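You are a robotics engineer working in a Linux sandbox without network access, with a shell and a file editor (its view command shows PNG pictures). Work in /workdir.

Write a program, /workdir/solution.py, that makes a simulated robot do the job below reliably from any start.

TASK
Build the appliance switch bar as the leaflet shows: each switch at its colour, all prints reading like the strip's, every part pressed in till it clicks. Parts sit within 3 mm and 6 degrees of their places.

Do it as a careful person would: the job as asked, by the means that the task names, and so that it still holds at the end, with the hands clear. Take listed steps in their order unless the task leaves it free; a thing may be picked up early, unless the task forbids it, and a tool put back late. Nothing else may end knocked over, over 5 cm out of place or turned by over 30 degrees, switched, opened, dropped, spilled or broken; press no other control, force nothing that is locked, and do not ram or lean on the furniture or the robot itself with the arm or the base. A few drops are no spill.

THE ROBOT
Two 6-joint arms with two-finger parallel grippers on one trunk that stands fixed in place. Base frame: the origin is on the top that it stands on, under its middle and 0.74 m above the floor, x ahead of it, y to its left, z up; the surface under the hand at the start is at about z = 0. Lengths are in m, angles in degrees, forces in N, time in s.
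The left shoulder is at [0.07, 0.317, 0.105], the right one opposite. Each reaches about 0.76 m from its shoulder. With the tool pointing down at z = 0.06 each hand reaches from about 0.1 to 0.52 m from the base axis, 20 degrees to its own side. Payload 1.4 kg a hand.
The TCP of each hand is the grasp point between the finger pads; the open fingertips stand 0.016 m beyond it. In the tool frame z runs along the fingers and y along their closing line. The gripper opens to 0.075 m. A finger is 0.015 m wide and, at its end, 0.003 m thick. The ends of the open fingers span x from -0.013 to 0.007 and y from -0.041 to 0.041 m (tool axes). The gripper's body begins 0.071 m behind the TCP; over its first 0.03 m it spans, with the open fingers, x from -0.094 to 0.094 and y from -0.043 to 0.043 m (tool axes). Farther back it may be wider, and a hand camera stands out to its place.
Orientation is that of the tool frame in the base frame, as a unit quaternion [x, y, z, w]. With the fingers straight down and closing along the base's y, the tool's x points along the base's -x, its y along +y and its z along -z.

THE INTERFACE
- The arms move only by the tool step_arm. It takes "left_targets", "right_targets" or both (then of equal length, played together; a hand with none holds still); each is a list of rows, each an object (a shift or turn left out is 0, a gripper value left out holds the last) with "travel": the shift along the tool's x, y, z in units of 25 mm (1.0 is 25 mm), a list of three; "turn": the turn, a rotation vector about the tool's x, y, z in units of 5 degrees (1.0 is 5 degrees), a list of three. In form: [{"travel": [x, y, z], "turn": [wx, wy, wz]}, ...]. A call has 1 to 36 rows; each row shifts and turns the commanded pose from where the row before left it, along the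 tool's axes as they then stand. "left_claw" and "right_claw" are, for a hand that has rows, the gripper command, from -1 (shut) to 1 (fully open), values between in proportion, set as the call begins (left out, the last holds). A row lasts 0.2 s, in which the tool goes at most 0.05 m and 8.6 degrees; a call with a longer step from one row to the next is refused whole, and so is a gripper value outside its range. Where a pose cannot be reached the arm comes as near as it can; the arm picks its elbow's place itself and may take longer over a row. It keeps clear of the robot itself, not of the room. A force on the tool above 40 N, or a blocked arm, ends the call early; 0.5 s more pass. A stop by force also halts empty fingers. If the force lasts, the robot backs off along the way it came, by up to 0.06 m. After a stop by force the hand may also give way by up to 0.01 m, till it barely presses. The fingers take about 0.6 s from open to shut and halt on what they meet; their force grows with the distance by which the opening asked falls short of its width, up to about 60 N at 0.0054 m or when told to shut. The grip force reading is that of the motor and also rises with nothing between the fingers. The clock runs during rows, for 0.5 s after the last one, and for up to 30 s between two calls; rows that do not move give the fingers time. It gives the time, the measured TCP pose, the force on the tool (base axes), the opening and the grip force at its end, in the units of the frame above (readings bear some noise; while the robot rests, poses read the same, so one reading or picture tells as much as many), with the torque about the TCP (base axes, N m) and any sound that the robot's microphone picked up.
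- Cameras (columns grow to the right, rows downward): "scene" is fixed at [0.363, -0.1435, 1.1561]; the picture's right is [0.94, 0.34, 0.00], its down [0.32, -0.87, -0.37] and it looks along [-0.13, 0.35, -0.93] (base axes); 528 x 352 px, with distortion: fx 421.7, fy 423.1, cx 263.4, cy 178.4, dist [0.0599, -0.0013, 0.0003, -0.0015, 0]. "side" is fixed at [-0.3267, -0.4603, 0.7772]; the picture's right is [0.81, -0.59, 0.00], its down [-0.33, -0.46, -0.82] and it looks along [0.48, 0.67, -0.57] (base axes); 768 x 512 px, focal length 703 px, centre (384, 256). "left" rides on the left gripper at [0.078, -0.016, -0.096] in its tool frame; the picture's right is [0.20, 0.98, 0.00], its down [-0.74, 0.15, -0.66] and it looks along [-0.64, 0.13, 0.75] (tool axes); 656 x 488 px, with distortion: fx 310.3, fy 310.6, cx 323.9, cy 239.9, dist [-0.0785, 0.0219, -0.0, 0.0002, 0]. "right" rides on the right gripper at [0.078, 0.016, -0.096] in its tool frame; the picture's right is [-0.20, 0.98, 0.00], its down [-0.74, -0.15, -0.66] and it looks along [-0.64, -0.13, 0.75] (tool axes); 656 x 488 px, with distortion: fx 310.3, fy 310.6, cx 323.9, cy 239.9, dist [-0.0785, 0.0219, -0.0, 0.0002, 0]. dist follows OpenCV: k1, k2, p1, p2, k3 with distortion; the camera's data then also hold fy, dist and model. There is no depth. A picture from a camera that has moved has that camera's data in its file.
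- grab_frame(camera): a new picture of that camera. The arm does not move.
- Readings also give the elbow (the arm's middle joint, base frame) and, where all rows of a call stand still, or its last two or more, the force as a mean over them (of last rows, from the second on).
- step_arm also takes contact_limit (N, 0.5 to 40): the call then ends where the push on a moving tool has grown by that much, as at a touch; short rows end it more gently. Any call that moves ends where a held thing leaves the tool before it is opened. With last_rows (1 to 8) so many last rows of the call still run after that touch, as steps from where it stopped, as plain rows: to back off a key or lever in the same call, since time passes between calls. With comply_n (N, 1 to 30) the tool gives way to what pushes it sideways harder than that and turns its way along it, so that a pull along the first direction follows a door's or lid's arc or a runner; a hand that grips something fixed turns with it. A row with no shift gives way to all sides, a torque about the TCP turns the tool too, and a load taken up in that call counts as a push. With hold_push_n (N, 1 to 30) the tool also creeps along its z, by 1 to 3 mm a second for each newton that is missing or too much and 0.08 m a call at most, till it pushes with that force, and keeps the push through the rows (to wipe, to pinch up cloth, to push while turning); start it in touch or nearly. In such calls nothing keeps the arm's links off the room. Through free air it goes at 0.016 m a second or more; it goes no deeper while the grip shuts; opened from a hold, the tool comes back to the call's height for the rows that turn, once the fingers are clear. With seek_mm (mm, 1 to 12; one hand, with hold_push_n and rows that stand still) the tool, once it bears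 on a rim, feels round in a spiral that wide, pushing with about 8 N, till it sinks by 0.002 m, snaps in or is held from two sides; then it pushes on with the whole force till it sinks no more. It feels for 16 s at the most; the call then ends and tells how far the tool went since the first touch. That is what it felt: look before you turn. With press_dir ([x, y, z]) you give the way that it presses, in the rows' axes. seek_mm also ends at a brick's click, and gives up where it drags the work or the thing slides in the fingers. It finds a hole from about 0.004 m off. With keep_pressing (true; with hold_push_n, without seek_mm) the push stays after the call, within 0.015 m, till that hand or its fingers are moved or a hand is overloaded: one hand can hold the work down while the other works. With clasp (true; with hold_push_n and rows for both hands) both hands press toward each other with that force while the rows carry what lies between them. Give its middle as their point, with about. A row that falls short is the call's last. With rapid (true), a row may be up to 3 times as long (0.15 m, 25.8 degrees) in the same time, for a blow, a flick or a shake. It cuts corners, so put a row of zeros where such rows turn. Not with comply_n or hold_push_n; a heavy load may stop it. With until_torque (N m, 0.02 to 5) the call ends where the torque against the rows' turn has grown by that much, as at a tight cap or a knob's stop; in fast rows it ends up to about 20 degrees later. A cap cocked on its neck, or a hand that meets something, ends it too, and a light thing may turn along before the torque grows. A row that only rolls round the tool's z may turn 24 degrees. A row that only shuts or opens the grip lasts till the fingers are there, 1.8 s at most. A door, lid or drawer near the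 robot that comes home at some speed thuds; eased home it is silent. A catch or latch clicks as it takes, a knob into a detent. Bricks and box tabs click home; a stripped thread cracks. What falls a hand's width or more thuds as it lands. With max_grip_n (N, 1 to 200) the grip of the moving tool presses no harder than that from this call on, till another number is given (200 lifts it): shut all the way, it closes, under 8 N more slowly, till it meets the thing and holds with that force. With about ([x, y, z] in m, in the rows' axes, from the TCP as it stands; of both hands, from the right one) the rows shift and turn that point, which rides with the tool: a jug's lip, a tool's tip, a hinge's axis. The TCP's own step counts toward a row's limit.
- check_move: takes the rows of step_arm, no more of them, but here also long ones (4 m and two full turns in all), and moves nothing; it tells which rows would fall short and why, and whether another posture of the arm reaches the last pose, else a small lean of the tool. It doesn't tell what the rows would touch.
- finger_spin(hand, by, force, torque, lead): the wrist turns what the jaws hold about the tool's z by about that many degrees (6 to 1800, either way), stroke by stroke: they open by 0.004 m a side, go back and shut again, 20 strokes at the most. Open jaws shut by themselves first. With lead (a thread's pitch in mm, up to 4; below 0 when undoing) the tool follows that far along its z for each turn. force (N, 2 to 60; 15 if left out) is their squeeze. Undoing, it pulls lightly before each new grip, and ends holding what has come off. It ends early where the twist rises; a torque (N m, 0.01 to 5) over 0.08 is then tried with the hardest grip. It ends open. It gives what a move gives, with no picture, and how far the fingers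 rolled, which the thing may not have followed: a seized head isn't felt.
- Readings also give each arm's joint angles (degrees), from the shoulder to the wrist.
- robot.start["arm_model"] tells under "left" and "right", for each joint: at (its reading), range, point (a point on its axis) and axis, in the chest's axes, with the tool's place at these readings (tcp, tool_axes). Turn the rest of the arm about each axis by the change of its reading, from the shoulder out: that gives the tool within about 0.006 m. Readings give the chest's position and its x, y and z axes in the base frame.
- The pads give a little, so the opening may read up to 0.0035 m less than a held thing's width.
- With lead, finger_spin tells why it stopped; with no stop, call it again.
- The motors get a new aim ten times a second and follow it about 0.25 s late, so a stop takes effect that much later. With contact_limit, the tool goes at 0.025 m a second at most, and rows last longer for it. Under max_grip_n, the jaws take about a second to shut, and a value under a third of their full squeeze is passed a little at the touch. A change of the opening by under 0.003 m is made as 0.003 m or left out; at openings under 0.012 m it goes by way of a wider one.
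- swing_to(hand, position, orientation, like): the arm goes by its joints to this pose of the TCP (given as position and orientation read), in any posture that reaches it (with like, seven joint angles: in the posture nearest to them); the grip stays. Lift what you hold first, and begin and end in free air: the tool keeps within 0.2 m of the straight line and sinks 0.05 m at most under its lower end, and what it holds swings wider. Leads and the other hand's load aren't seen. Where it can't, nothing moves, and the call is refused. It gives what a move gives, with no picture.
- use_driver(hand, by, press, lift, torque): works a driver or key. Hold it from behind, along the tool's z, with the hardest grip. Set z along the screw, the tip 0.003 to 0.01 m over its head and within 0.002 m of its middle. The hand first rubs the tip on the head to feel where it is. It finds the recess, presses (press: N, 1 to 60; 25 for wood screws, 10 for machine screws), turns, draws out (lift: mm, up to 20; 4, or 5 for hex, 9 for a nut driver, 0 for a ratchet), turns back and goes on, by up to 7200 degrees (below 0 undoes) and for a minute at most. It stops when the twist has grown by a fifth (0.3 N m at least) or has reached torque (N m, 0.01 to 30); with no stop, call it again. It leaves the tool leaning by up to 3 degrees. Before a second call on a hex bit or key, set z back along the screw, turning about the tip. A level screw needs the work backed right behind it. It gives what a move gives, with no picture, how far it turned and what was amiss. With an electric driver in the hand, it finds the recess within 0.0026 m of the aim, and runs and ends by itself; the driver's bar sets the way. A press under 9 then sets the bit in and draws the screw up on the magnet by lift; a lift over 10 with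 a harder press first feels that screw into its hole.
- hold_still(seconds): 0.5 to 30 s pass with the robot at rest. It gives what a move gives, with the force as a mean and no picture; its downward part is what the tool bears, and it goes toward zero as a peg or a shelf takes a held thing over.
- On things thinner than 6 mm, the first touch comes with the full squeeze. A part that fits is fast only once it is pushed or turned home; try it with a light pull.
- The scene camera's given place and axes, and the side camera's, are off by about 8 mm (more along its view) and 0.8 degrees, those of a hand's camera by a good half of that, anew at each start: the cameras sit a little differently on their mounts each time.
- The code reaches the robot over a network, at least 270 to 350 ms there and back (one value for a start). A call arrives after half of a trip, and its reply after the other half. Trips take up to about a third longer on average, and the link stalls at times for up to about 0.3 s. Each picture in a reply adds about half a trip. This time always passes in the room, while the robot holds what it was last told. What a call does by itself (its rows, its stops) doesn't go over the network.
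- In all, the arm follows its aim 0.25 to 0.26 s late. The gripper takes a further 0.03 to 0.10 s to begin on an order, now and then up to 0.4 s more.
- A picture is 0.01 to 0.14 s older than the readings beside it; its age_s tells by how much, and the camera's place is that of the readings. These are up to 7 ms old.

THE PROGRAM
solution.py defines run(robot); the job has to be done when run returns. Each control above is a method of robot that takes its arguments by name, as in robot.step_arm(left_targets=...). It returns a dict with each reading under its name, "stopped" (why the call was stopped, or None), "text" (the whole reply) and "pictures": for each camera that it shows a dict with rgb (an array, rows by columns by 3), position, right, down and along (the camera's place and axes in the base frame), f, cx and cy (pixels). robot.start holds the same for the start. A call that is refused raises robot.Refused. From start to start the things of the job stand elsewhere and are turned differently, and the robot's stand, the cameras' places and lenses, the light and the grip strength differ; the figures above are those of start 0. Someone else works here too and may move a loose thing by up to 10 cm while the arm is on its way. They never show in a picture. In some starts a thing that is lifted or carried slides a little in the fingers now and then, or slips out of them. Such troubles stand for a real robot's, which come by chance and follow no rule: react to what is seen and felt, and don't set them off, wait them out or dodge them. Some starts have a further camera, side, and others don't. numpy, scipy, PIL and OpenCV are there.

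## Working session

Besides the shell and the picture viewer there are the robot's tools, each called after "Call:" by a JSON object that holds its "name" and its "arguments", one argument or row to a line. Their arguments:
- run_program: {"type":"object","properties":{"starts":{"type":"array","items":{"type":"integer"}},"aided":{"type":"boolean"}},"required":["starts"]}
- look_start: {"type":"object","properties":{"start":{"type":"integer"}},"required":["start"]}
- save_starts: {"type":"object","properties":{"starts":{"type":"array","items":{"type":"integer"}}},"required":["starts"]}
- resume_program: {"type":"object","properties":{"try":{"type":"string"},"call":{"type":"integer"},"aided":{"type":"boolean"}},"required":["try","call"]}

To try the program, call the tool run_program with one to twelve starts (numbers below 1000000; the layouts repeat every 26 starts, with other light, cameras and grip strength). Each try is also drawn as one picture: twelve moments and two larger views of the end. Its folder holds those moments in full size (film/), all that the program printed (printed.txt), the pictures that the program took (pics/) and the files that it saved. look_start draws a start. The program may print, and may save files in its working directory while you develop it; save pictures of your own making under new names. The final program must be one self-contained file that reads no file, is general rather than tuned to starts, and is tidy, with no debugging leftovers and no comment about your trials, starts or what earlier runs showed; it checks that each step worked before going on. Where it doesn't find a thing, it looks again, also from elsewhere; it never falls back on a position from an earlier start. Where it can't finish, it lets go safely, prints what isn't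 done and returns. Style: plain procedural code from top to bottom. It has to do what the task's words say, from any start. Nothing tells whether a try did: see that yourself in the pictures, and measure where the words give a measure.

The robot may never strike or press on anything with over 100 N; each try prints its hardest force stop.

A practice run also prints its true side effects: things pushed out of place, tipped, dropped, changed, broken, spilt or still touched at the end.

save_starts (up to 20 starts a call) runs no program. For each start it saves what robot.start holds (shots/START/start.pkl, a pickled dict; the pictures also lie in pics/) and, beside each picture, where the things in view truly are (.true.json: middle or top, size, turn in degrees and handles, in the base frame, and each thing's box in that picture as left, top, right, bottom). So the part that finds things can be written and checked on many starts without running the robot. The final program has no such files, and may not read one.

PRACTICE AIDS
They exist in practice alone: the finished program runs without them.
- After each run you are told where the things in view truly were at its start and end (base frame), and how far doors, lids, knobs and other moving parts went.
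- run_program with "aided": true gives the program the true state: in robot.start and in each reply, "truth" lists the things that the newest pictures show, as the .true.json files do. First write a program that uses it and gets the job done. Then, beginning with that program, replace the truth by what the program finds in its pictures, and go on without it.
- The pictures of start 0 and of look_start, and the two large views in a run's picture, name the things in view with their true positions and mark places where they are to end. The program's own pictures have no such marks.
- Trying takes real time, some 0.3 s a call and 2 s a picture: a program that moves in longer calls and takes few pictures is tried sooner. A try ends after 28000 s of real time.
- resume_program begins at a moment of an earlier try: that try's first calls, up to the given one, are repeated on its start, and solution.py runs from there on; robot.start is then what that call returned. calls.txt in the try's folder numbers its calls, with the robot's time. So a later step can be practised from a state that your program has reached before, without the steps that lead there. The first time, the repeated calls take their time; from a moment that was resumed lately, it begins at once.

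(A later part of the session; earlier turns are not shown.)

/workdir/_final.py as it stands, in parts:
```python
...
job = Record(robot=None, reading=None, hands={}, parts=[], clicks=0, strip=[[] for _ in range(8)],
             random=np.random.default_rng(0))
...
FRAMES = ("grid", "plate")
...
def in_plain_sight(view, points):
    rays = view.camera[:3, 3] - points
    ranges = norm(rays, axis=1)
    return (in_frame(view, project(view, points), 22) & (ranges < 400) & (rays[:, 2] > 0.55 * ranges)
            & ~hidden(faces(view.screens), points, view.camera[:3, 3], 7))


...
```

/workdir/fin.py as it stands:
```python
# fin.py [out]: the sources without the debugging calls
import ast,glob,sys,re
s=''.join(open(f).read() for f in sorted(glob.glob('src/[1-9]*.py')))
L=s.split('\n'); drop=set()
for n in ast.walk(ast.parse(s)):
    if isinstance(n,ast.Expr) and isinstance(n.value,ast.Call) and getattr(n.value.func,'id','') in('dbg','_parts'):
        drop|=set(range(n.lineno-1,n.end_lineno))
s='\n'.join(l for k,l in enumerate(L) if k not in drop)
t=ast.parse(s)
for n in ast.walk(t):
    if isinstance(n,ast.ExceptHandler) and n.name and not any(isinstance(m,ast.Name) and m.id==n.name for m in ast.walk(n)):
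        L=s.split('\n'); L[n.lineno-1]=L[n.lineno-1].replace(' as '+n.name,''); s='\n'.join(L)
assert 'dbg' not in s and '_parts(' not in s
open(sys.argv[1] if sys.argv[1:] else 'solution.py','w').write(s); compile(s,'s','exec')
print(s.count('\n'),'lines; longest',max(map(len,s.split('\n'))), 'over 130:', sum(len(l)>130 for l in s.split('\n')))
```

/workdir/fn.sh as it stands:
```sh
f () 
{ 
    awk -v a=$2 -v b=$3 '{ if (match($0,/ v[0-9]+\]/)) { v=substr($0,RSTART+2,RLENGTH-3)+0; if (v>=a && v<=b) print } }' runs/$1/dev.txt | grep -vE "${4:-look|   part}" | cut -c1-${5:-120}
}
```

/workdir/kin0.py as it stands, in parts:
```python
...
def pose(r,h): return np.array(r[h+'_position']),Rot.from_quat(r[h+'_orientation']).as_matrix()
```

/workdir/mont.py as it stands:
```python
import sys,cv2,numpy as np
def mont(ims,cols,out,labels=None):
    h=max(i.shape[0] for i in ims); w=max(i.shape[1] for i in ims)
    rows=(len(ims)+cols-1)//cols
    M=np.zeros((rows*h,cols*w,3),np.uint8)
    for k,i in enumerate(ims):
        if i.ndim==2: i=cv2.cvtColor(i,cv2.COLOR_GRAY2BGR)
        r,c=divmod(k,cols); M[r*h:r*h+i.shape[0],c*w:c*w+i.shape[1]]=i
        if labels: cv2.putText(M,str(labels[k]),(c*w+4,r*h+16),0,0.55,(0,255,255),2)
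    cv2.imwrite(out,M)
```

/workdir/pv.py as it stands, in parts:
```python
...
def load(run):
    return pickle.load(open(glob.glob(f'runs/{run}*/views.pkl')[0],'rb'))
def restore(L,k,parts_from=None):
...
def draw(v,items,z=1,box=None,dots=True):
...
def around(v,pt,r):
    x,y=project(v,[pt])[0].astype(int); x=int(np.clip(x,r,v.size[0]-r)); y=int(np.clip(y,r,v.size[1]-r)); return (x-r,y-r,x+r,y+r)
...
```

```bash
cd /workdir; . ./fn.sh; f 059_start424 25 38 "   part" 150; echo; f 059_start430 49 58 "   part" 150
```

```text
[118 239s v25] look right at [113.6  12.9 125.7] q [47. 32. 63. 84. -0. 41.] placed bias [-0.  -0.5  0.4 -0.1  0.1 -0. ]
[122 245s v26] look right at [346.8 -96.   71.8] q [ 29.  -6. 125.  72.   0.  -8.] doubt [2.4 2.  1.7 0.5 0.5 0.4] bias [ 0. -0.  0.  0. -0. -0.]
[122 245s v26]   refit True 0.59 grommet [-5.2 -0.4 -1.1 -0.1  0.   0. ]
[123 245s v26]   REPLY step_arm None | ["right hand out of reach, approached as far as the arm can: row 9 (row 9: the arm would meet the robot's body;
[123 248s v26]   arrive [-0.9  1.8 12.2] dq [ 0.1 -0.5 -2.5  3.4  0.1  0. ] q [ 29.  -4. 132.  63.   0.  -8.] gap [14.5] [0.5, 0.2, 0.6]
[123 248s v26] TROUBLE the fingers did not get round the part
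[127 254s v26] PICK grommet at [ 353.  -106.8    6. ] right cost 3.0 from [ 0.4 -0.   0.9] x [-0.9  0.   0.4]
[130 258s v27] look right at [345.3 -93.3  69.1] q [ 29.   7. 119.  78.   1.  -7.] doubt [2.6 2.  1.8 0.5 0.5 0.4] bias [ 0.  0.  0.  0. -0. -0.]
[130 258s v27]   refit True 0.66 grommet [-0.6  0.5 -0.2 -0.1  0.   0. ]
[130 258s v27]   RECONSIDERED 0.66 -> 0.81 [ 0. -0.  1.] [ 0.  0. -1.] [0.1 0.  4.8]
[130 258s v27] PICK grommet at [ 352.9 -107.5   10.6] right cost 4.0 from [-0.6 -0.  -0.8] x [ 0.8  0.  -0.6]
[133 266s v28] look right at [335.7 -90.3  62.4] q [ 37.  19. 113.  83.   5. -12.] doubt [2.7 2.1 1.9 0.5 0.6 0.4] bias [ 0.  0. -0.  0. -0.  0.]
[133 266s v28]   refit True 0.73 grommet [-0.  -0.1 -1.1  0.   0.4  0. ]
[134 270s v28]   arrive [-0.1 -0.9  0.3] dq [ 0.2  0.1  0.   0.2 -0.   0.1] q [ 37.  22. 120.  73.   5. -13.] gap [5.5] [-0.5, -0.5, 0.0]
[135 272s v28]   grip [-0.1 -0.8  0.4] w 24.2 of 25.5 33.7
[137 275s v29] look right at [344.8 -99.2  37.5] q [ 37.  20. 119.  76.   5. -13.] doubt [2.9 2.3 2.  0.5 0.6 0.4] bias [0. 0. 0. 0. 0. 0.]
[137 275s v29]   hold 0.77 0.80 n 65 w 24.2 [-0.2 -0.1 -0.8 -0.1 -0.2 -0. ]
[137 275s v29] PLACE grommet [ -20.  -120.    15.7] [-1.   0.  -0.1] False 0
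[140 281s v30] look right at [   4.9 -129.2   67.4] q [ 79.   4. 124.   2.   7.   1.] placed bias [ 0.2 -0.3  0.3  0.2 -0.2  0.1]
[140 281s v30]   hold 0.48 0.58 n 65 w 23.9 [-0.1 -0.1 -0.7 -0.  -2.7 -0. ]
[141 286s v30]   down [ 1.4 -2.  -0.5] [-0.1, -0.4, -1.1]
[143 291s v30] PICK grommet at [ -18.5 -121.7   14.8] left cost 4.0 from [-1.  -0.   0.1] x [-0.1  0.  -1. ]
[149 306s v31] look left at [ -30.7 -116.2   72.6] q [ -34.  -27.  139.   63.   13. -107.] placed bias [ 0.2 -0.  -0.1  0.1  0.  -0. ]
[149 306s v31]   refit False 0.73 grommet [ 0.  0.  0. -0. -0. -0.]
[149 306s v31]   RECONSIDERED 0.00 -> 0.74 [-1.  -0.  -0.1] [-1. -0. -0.] [-2.5  1.9 -1.8]
[149 306s v31] PICK grommet at [ -21.1 -119.8   13.1] left cost 4.0 from [-1.  -0.   0.3] x [-0.3  0.  -1. ]
[152 317s v32] look left at [  -5.  -124.6   67.9] q [-76.   8. 114.  72.  -7.  30.] placed bias [ 0.5 -0.2 -0.5  0.2  0.1  0.1]
[152 317s v32]   refit True 0.75 grommet [ 0.1  0.2 -0.2 -0.1 -0.  -0. ]
[153 321s v32]   arrive [-1.6  0.3  0.8] dq [ 0.2 -0.2  0.1  0.3  0.  -0. ] q [-75.  10. 122.  61.  -7.  30.] gap [8.6] [0.4, 1.2, -0.2]
[155 325s v32]   grip [0.2 0.  0.2] w 23.9 of 25.5 34.4
[157 327s v33] look left at [ -12.5 -122.3   42.8] q [-75.   8. 119.  65.  -7.  30.] placed bias [ 0.  -0.2 -0.4  0.1  0.2  0.1]
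[157 327s v33]   hold 0.73 0.73 n 74 w 23.9 [-0.1 -0.1  0.   0.1  0.2 -0. ]
[157 327s v33] PLACE grommet [-240.    40.    10.1] [-0.8  0.   0.6] False 0
[160 336s v34] look left at [-232.    39.4   67.1] q [  6.  -2. 119.  60. -20. -87.] doubt [1.  1.  1.1 0.4 0.4 0.3] bias [ 0.  0.  0. -0.  0.  0.]
[160 336s v34]   hold 0.61 0.62 n 74 w 23.9 [ 0.1 -0.  -0.  -0.  -0.1 -0. ]
[161 340s v34]   down [0.2 0.  1.2] [-0.8, -0.5, -0.2]
[163 345s v34] PICK grommet at [-239.7   40.    11.3] left cost 0.0 from [-0.3 -0.   1. ] x [-1.   0.  -0.3]
[166 351s v35] look left at [-268.5   40.6   69.2] q [ 40.  25. 101.  76.  28. -48.] placed bias [-0.1  0.1 -0.4 -0.1  0.1 -0.1]
[166 351s v35]   refit True 0.82 grommet [ 1.2  0.1 -0.2 -0.3  0.2  0.1]
[167 355s v35]   arrive [ 0.2 -1.2  1.3] dq [ 0.1 -0.2  0.1  0.3  0.1  0.2] q [ 39.  27. 109.  66.  29. -49.] gap [4.6] [-1.6, -0.9, -0.4]
[169 359s v35]   grip [-0.1  0.4  0.5] w 23.9 of 25.5 33.8
[171 361s v36] look left at [-256.6   39.4   41.7] q [ 39.  25. 107.  69.  29. -49.] placed bias [ 0.5 -0.1  0.1 -0.   0.2  0.1]
[171 361s v36]   hold 0.82 0.83 n 77 w 23.9 [-0.9 -0.  -0.6  0.   0.5  0. ]
[171 361s v36] PLACE grommet [-60.    0.   21.8] [0. 0. 1.] True 0
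[174 367s v37] look left at [-61.2  -6.7  89.8] q [-31. -10. 121.  54.  -6. -33.] placed bias [ 0.2 -0.4  0.1 -0.  -0.1  0.1]
[174 367s v37]   hold 0.81 0.79 n 77 w 23.9 [-0.3 -0.1  0.2 -0.   0.5  0. ]
[175 367s v38] look left at [-61.2  -6.7  89.8] q [-31. -10. 121.  54.  -6. -33.] placed bias [ 0.2 -0.3  0.1 -0.  -0.1  0.1]
[175 367s v38]   line [-6.3, 1.0, 36.1, -0.1, 0.5, 0.3] True

[234 488s v49] look left at [-92.8  -0.2 100.3] q [-27. -17. 125.  72.  -0.  60.] placed bias [ 0.3  0.  -0.1 -0.2  0.1 -0.2]
[234 488s v49]   hold 0.89 0.89 n 189 w 36.9 [-0.   0.   0.   0.1  0.   0.1]
[234 488s v49]   line [-0.2, -0.2, -0.0, 0.0, 0.5, 0.1] True
[235 491s v49]    enter 12.2 reached 12.5 [0.3 0.7] [-0.3, -0.5, -0.7]
[236 493s v49]    enter -1 reached 0.8 [-0.1  0.8] [0.3, -1.7, 1.1]
[237 496s v49]    push 5 f 4.8 moved [ 1.6 -1.5  1.1]
[238 498s v49]    push 10 f 11.1 moved [ 1.7 -1.8  0.7]
[239 500s v49]    push 15 f 14.6 moved [ 1.5 -1.9  0.2]
[240 500s v49]   REPLY step_arm None | ['heard: snap'] ['heard']
[240 502s v49]    push 20 f 19.4 moved [ 2.  -2.2 -0.7]
[241 504s v49]   FITTED red 5 of 5
[243 509s v49] PICK yellow at [-388.8   53.1   12.3] left cost 0 from [ 0.7 -0.   0.7] x [-0.7  0.   0.7]
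[247 516s v50] look left at [-389.7   24.7   69.4] q [ 65.  -2. 122.  39.  37.  60.] doubt [1.1 1.  1.2 0.4 0.4 0.4] bias [-0.  0.  0.  0. -0.  0.]
[247 516s v50]   refit False 0.81 yellow [ 0.  0.  0. -0. -0. -0.]
[247 516s v50] NOGRASP module [-146.6  -83.7   12.2] 0
[247 516s v50] PICK module at [-331.8 -131.7   12.1] left cost 1 from [ 0.7 -0.   0.7] x [ 0.7  0.  -0.7]
[250 523s v51] look left at [-344.3 -105.1   70. ] q [ 55.  24. 104.  84. -18.  22.] doubt [1.1 1.1 1.2 0.4 0.4 0.4] bias [-0.  0.  0.  0. -0.  0.]
[250 523s v51]   refit True 0.85 module [-1.2  1.1  0.4 -0.7  0.2  0.5]
[251 528s v51]   arrive [2.2 0.7 2. ] dq [-0.3 -0.3  0.   0.6  0.3 -0.2] q [ 55.  26. 112.  74. -20.  23.] gap [10.9] [-0.3, -0.5, -0.8]
[253 532s v51]   grip [-0.7 -0.3 -0.8] w 36.7 of 38 53.9
[255 534s v52] look left at [-336.7 -116.7   42. ] q [ 55.  24. 111.  77. -20.  23.] doubt [1.1 1.1 1.2 0.4 0.4 0.4] bias [ 0.  0. -0.  0.  0.  0.]
[255 534s v52]   hold 0.84 0.90 n 125 w 36.7 [-0.6 -0.3 -0.5 -0.1  0.2  0.6]
[255 534s v52] PLACE fuse [-400.   -40.    22.2] [0. 0. 1.] False 25
[258 541s v53] look left at [-373.6  -21.    78. ] q [ 38.   1. 119.  61. -49. -95.] doubt [1.2 1.1 1.1 0.4 0.4 0.4] bias [ 0.  0.  0. -0.  0. -0.]
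[258 541s v53]   hold 0.68 0.75 n 167 w 36.7 [ 0.4  0.3 -0.1  0.3 -0.5 -0.1]
[260 546s v53]   down [ 1.6  0.6 -0.7] [1.7, 0.0, 0.0]
[262 551s v53] SHOVE module [-146.6  -83.7   12.2] left [-47.9 -10.5   0. ]
[267 564s v54] look left at [-117.   -64.    67.9] q [-15. -24. 136.  78.  12.  79.] placed bias [ 0.  -0.3  0.5  0.1 -0.1  0.1]
[267 564s v54]   refit True 0.70 green [-0.4  0.9 -1.7 -0.7 -0.5 -0.4]
[267 564s v54]   RECONSIDERED 0.70 -> 0.85 [ 1.  -0.   0.1] [-1.  0.  0.] [ 1.7  0.2 -2.3]
[267 564s v54] SHOVE green [-144.4  -81.7    9.4] left [-47.1 -13.6   0. ]
[270 571s v55] look left at [-114.2  -62.2   64.1] q [-16. -22. 136.  76.  11.  70.] placed bias [-0.1 -0.3  0.   0.2 -0.   0.1]
[270 571s v55]   refit True 0.61 green [-1.8 -1.   0.8  1.  -3.6 -0.9]
[270 571s v55]   RECONSIDERED 0.61 -> 0.81 [-1.   0.   0.1] [-1.  0.  0.] [ 0.7  0.2 -1.3]
[276 587s v56] look left at [-156.5  -66.4   63.7] q [ -0. -26. 138.  78.   8.  86.] placed bias [ 0.1 -0.6 -0.1  0.3 -0.   0.1]
[276 587s v56]   refit True 0.68 green [-0.4  8.2  3.9 -8.  -4.5  0.6]
[276 587s v56] PICK green at [-180.3 -101.    12.3] left cost 12 from [-0.8 -0.6  0. ] x [-0.6  0.8 -0. ]
[280 598s v57] look left at [-193.1  -82.4   66.8] q [ 41.   9. 126.  81.   1. -15.] placed bias [-0.5 -0.4 -0.1  0.  -0.1 -0.2]
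[280 598s v57]   refit True 0.91 green [ 2.  -0.9  0.3 -0.2  0.2 -0.2]
[281 602s v57]   arrive [ 0.7 -2.   0. ] dq [ 0.3  0.1  0.3  0.1 -0.1  0.1] q [ 41.  12. 134.  70.   1. -16.] gap [4.] [0.4, -0.2, -0.9]
[283 605s v57]   grip [-0.4  0.3  0.1] w 34.7 of 34.8 53.6
[285 607s v58] look left at [-186.1  -90.3   40. ] q [ 41.   9. 132.  74.   1. -16.] placed bias [-0.2 -0.3  0.4 -0.  -0.1 -0.2]
[285 607s v58]   hold 0.66 0.76 n 144 w 34.7 [ 0.5  0.1  0.  -0.2  0.9 -0.2]
[285 607s v58] PLACE green [-300.  -180.    12.3] [-1.  -0.   0.1] False 247.43273532312318
```

```bash
cd /workdir; export OMP_NUM_THREADS=1; cat > z3.py <<'E'
from pv import *
ims=[];lab=[]
for run,ks,kind,near in (('059_start424',(26,27,28,29),'grommet',(352,-107,8)),('059_start430',(54,55,56,57),None,(-150,-85,12))):
    L=load(run)
    for k in ks:
        v=restore(L,k,parts_from=k+1)
        p=min([p for p in job.parts if p.kind not in FRAMES],key=lambda p:norm(p.pose[:3,3]-near))
        ims.append(draw(v,[],3,around(v,p.pose[:3,3],55))); lab.append(k)
mont(ims,4,'v/a.png',lab)
E
python z3.py
```

```text
(no output)
```

View /workdir/v/a.png

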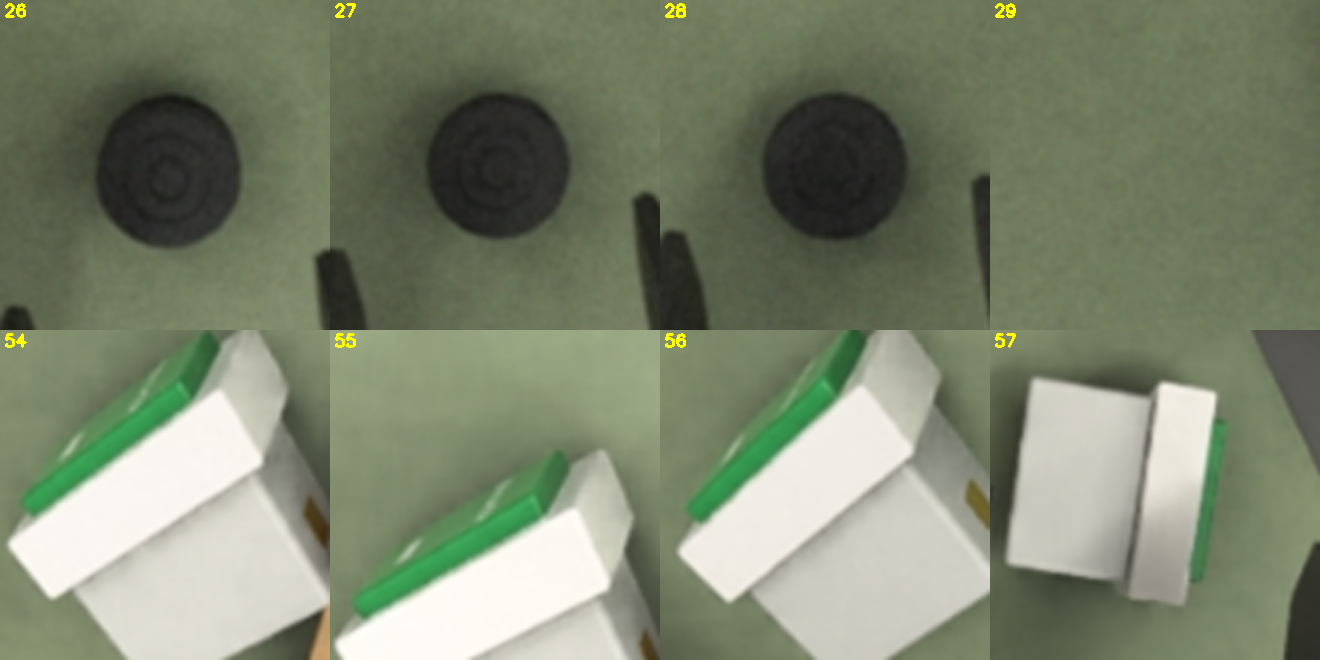

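```bash
cd /workdir; export OMP_NUM_THREADS=1; cat > z3.py <<'E'
from pv import *
ims=[];lab=[]
L=load('059_start424')
for k in (29,30,31,32,33,34,35,36):
    v=restore(L,k)
    c=[p for p in job.parts if p.kind=='grommet' and not p.fitted][0]
    pose=v.tool@v.hand.grip if c is v.hand.held else c.pose
    v.rgb=255*(v.rgb/255)**0.6
    ims.append(draw(v,[],3,around(v,pose[:3,3],55))); lab.append(k)
for k in range(4,22):
    v=restore(L,k,parts_from=20)
    v.rgb=255*(v.rgb/255)**0.6
    for P in ([352,-107,8],[218,-89,8]):
        if in_plain_sight(v,np.array([P]))[0] and len(ims)<16:
            ims.append(draw(v,[],5,around(v,P,33))); lab.append('%d %d'%(k,P[0]))
mont(ims,4,'v/a.png',lab)
E
python z3.py
```

```text
(no output)
```

View /workdir/v/a.png

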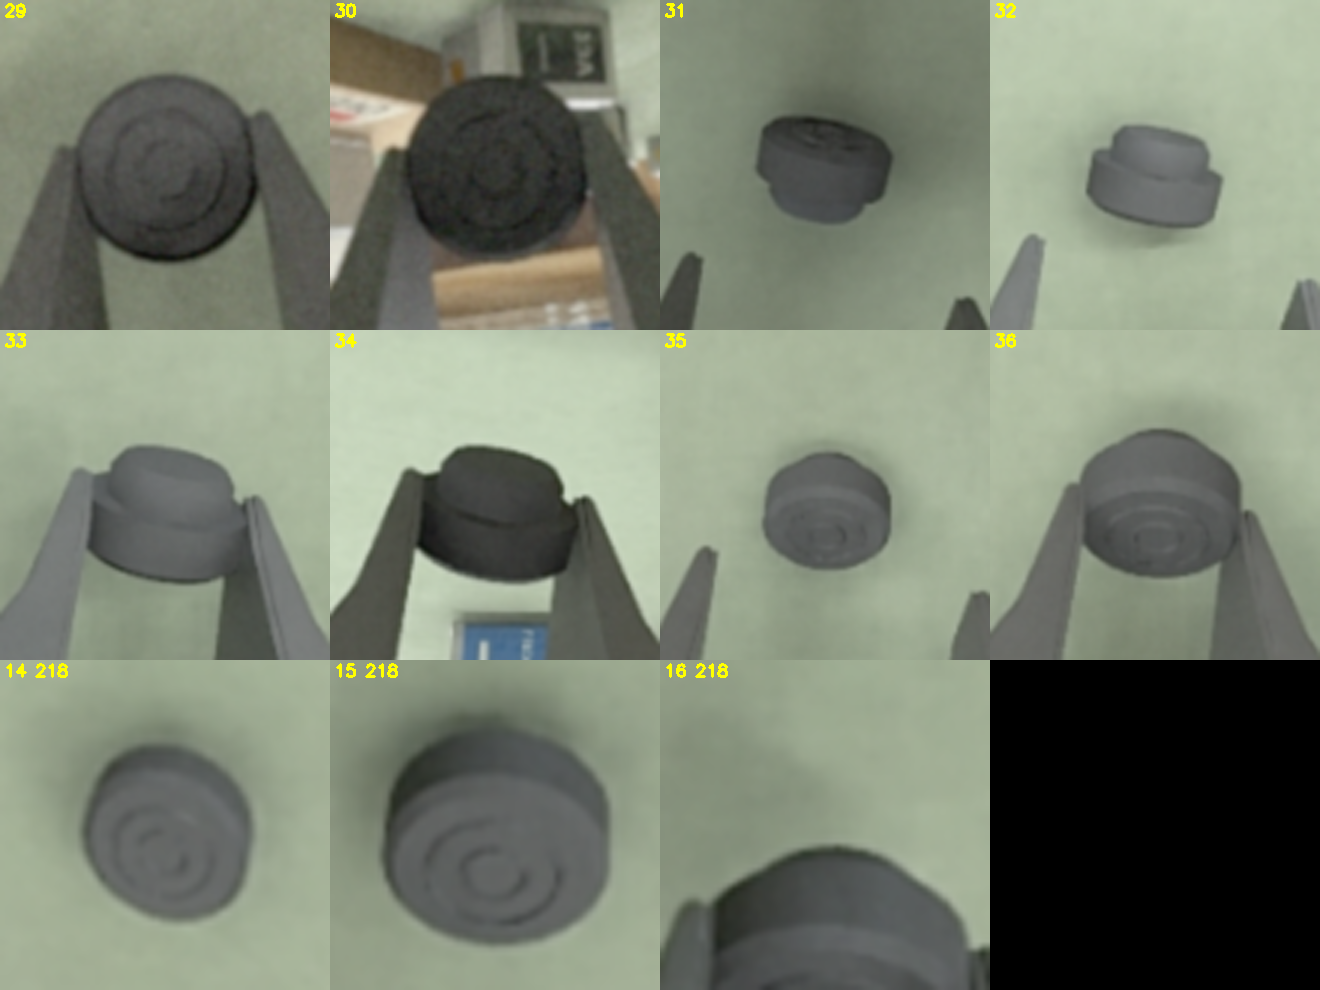

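```bash
cd /workdir; export OMP_NUM_THREADS=1; cp -r src src_060; python fin.py _final.py; python lint.py; python fin.py; cp solution.py final_060.py; grep -n -E "open\(|pickle|truth|dbg|import |print\(" solution.py; grep -n "#" solution.py | grep -v -- "-----"
```

```text
1989 lines; longest 120 over 130: 0
unused top {'run', '_'}
attrs never read set()
1989 lines; longest 120 over 130: 0
9:import re
10:from types import SimpleNamespace as Record
12:import cv2
13:import numpy as np
14:from numpy.linalg import inv, norm
15:from scipy.spatial.transform import Rotation
886:def read_print(view, pose, kind):
916:    way = read_print(view, part.pose, kind) if shown[:len(face)].mean() > 0.85 and area > 150 else 0
1932:            print("Trying again, as %s." % trouble)
1988:        print("Not done, as %s: %s." % (trouble, ", ".join(to_do)))
230:# The ways a part can rest on the bench.
237:TOPPLING = shift(0, 0, 15.2) @ turn("y", -106)  # let go like this, a module settles on its side
240:# What stands round the bar: the rack, three leaflet stands and the neighbouring job's place.
259:FRICTION = np.array([0.3, 0.6, 0.5, 0.32, 0.4, 0.32])  # how far each joint trails its command
263:# How large an arm's errors may be: joint offsets, sag, stand, tool and link lengths.
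378:# A finger's sections: z, back, front and thickness.
869:LEGIBLE = 1000  # the evidence for a module's kind once its print has been read
1274:                # The tool itself is nearly where it is read, whatever the joints' offsets.
1366:    # The frames are looked for on the rack first. Like every part, they are taken only where they are then seen.
1907:        # A frame looks alike from both sides, but clicks only one way up.
```

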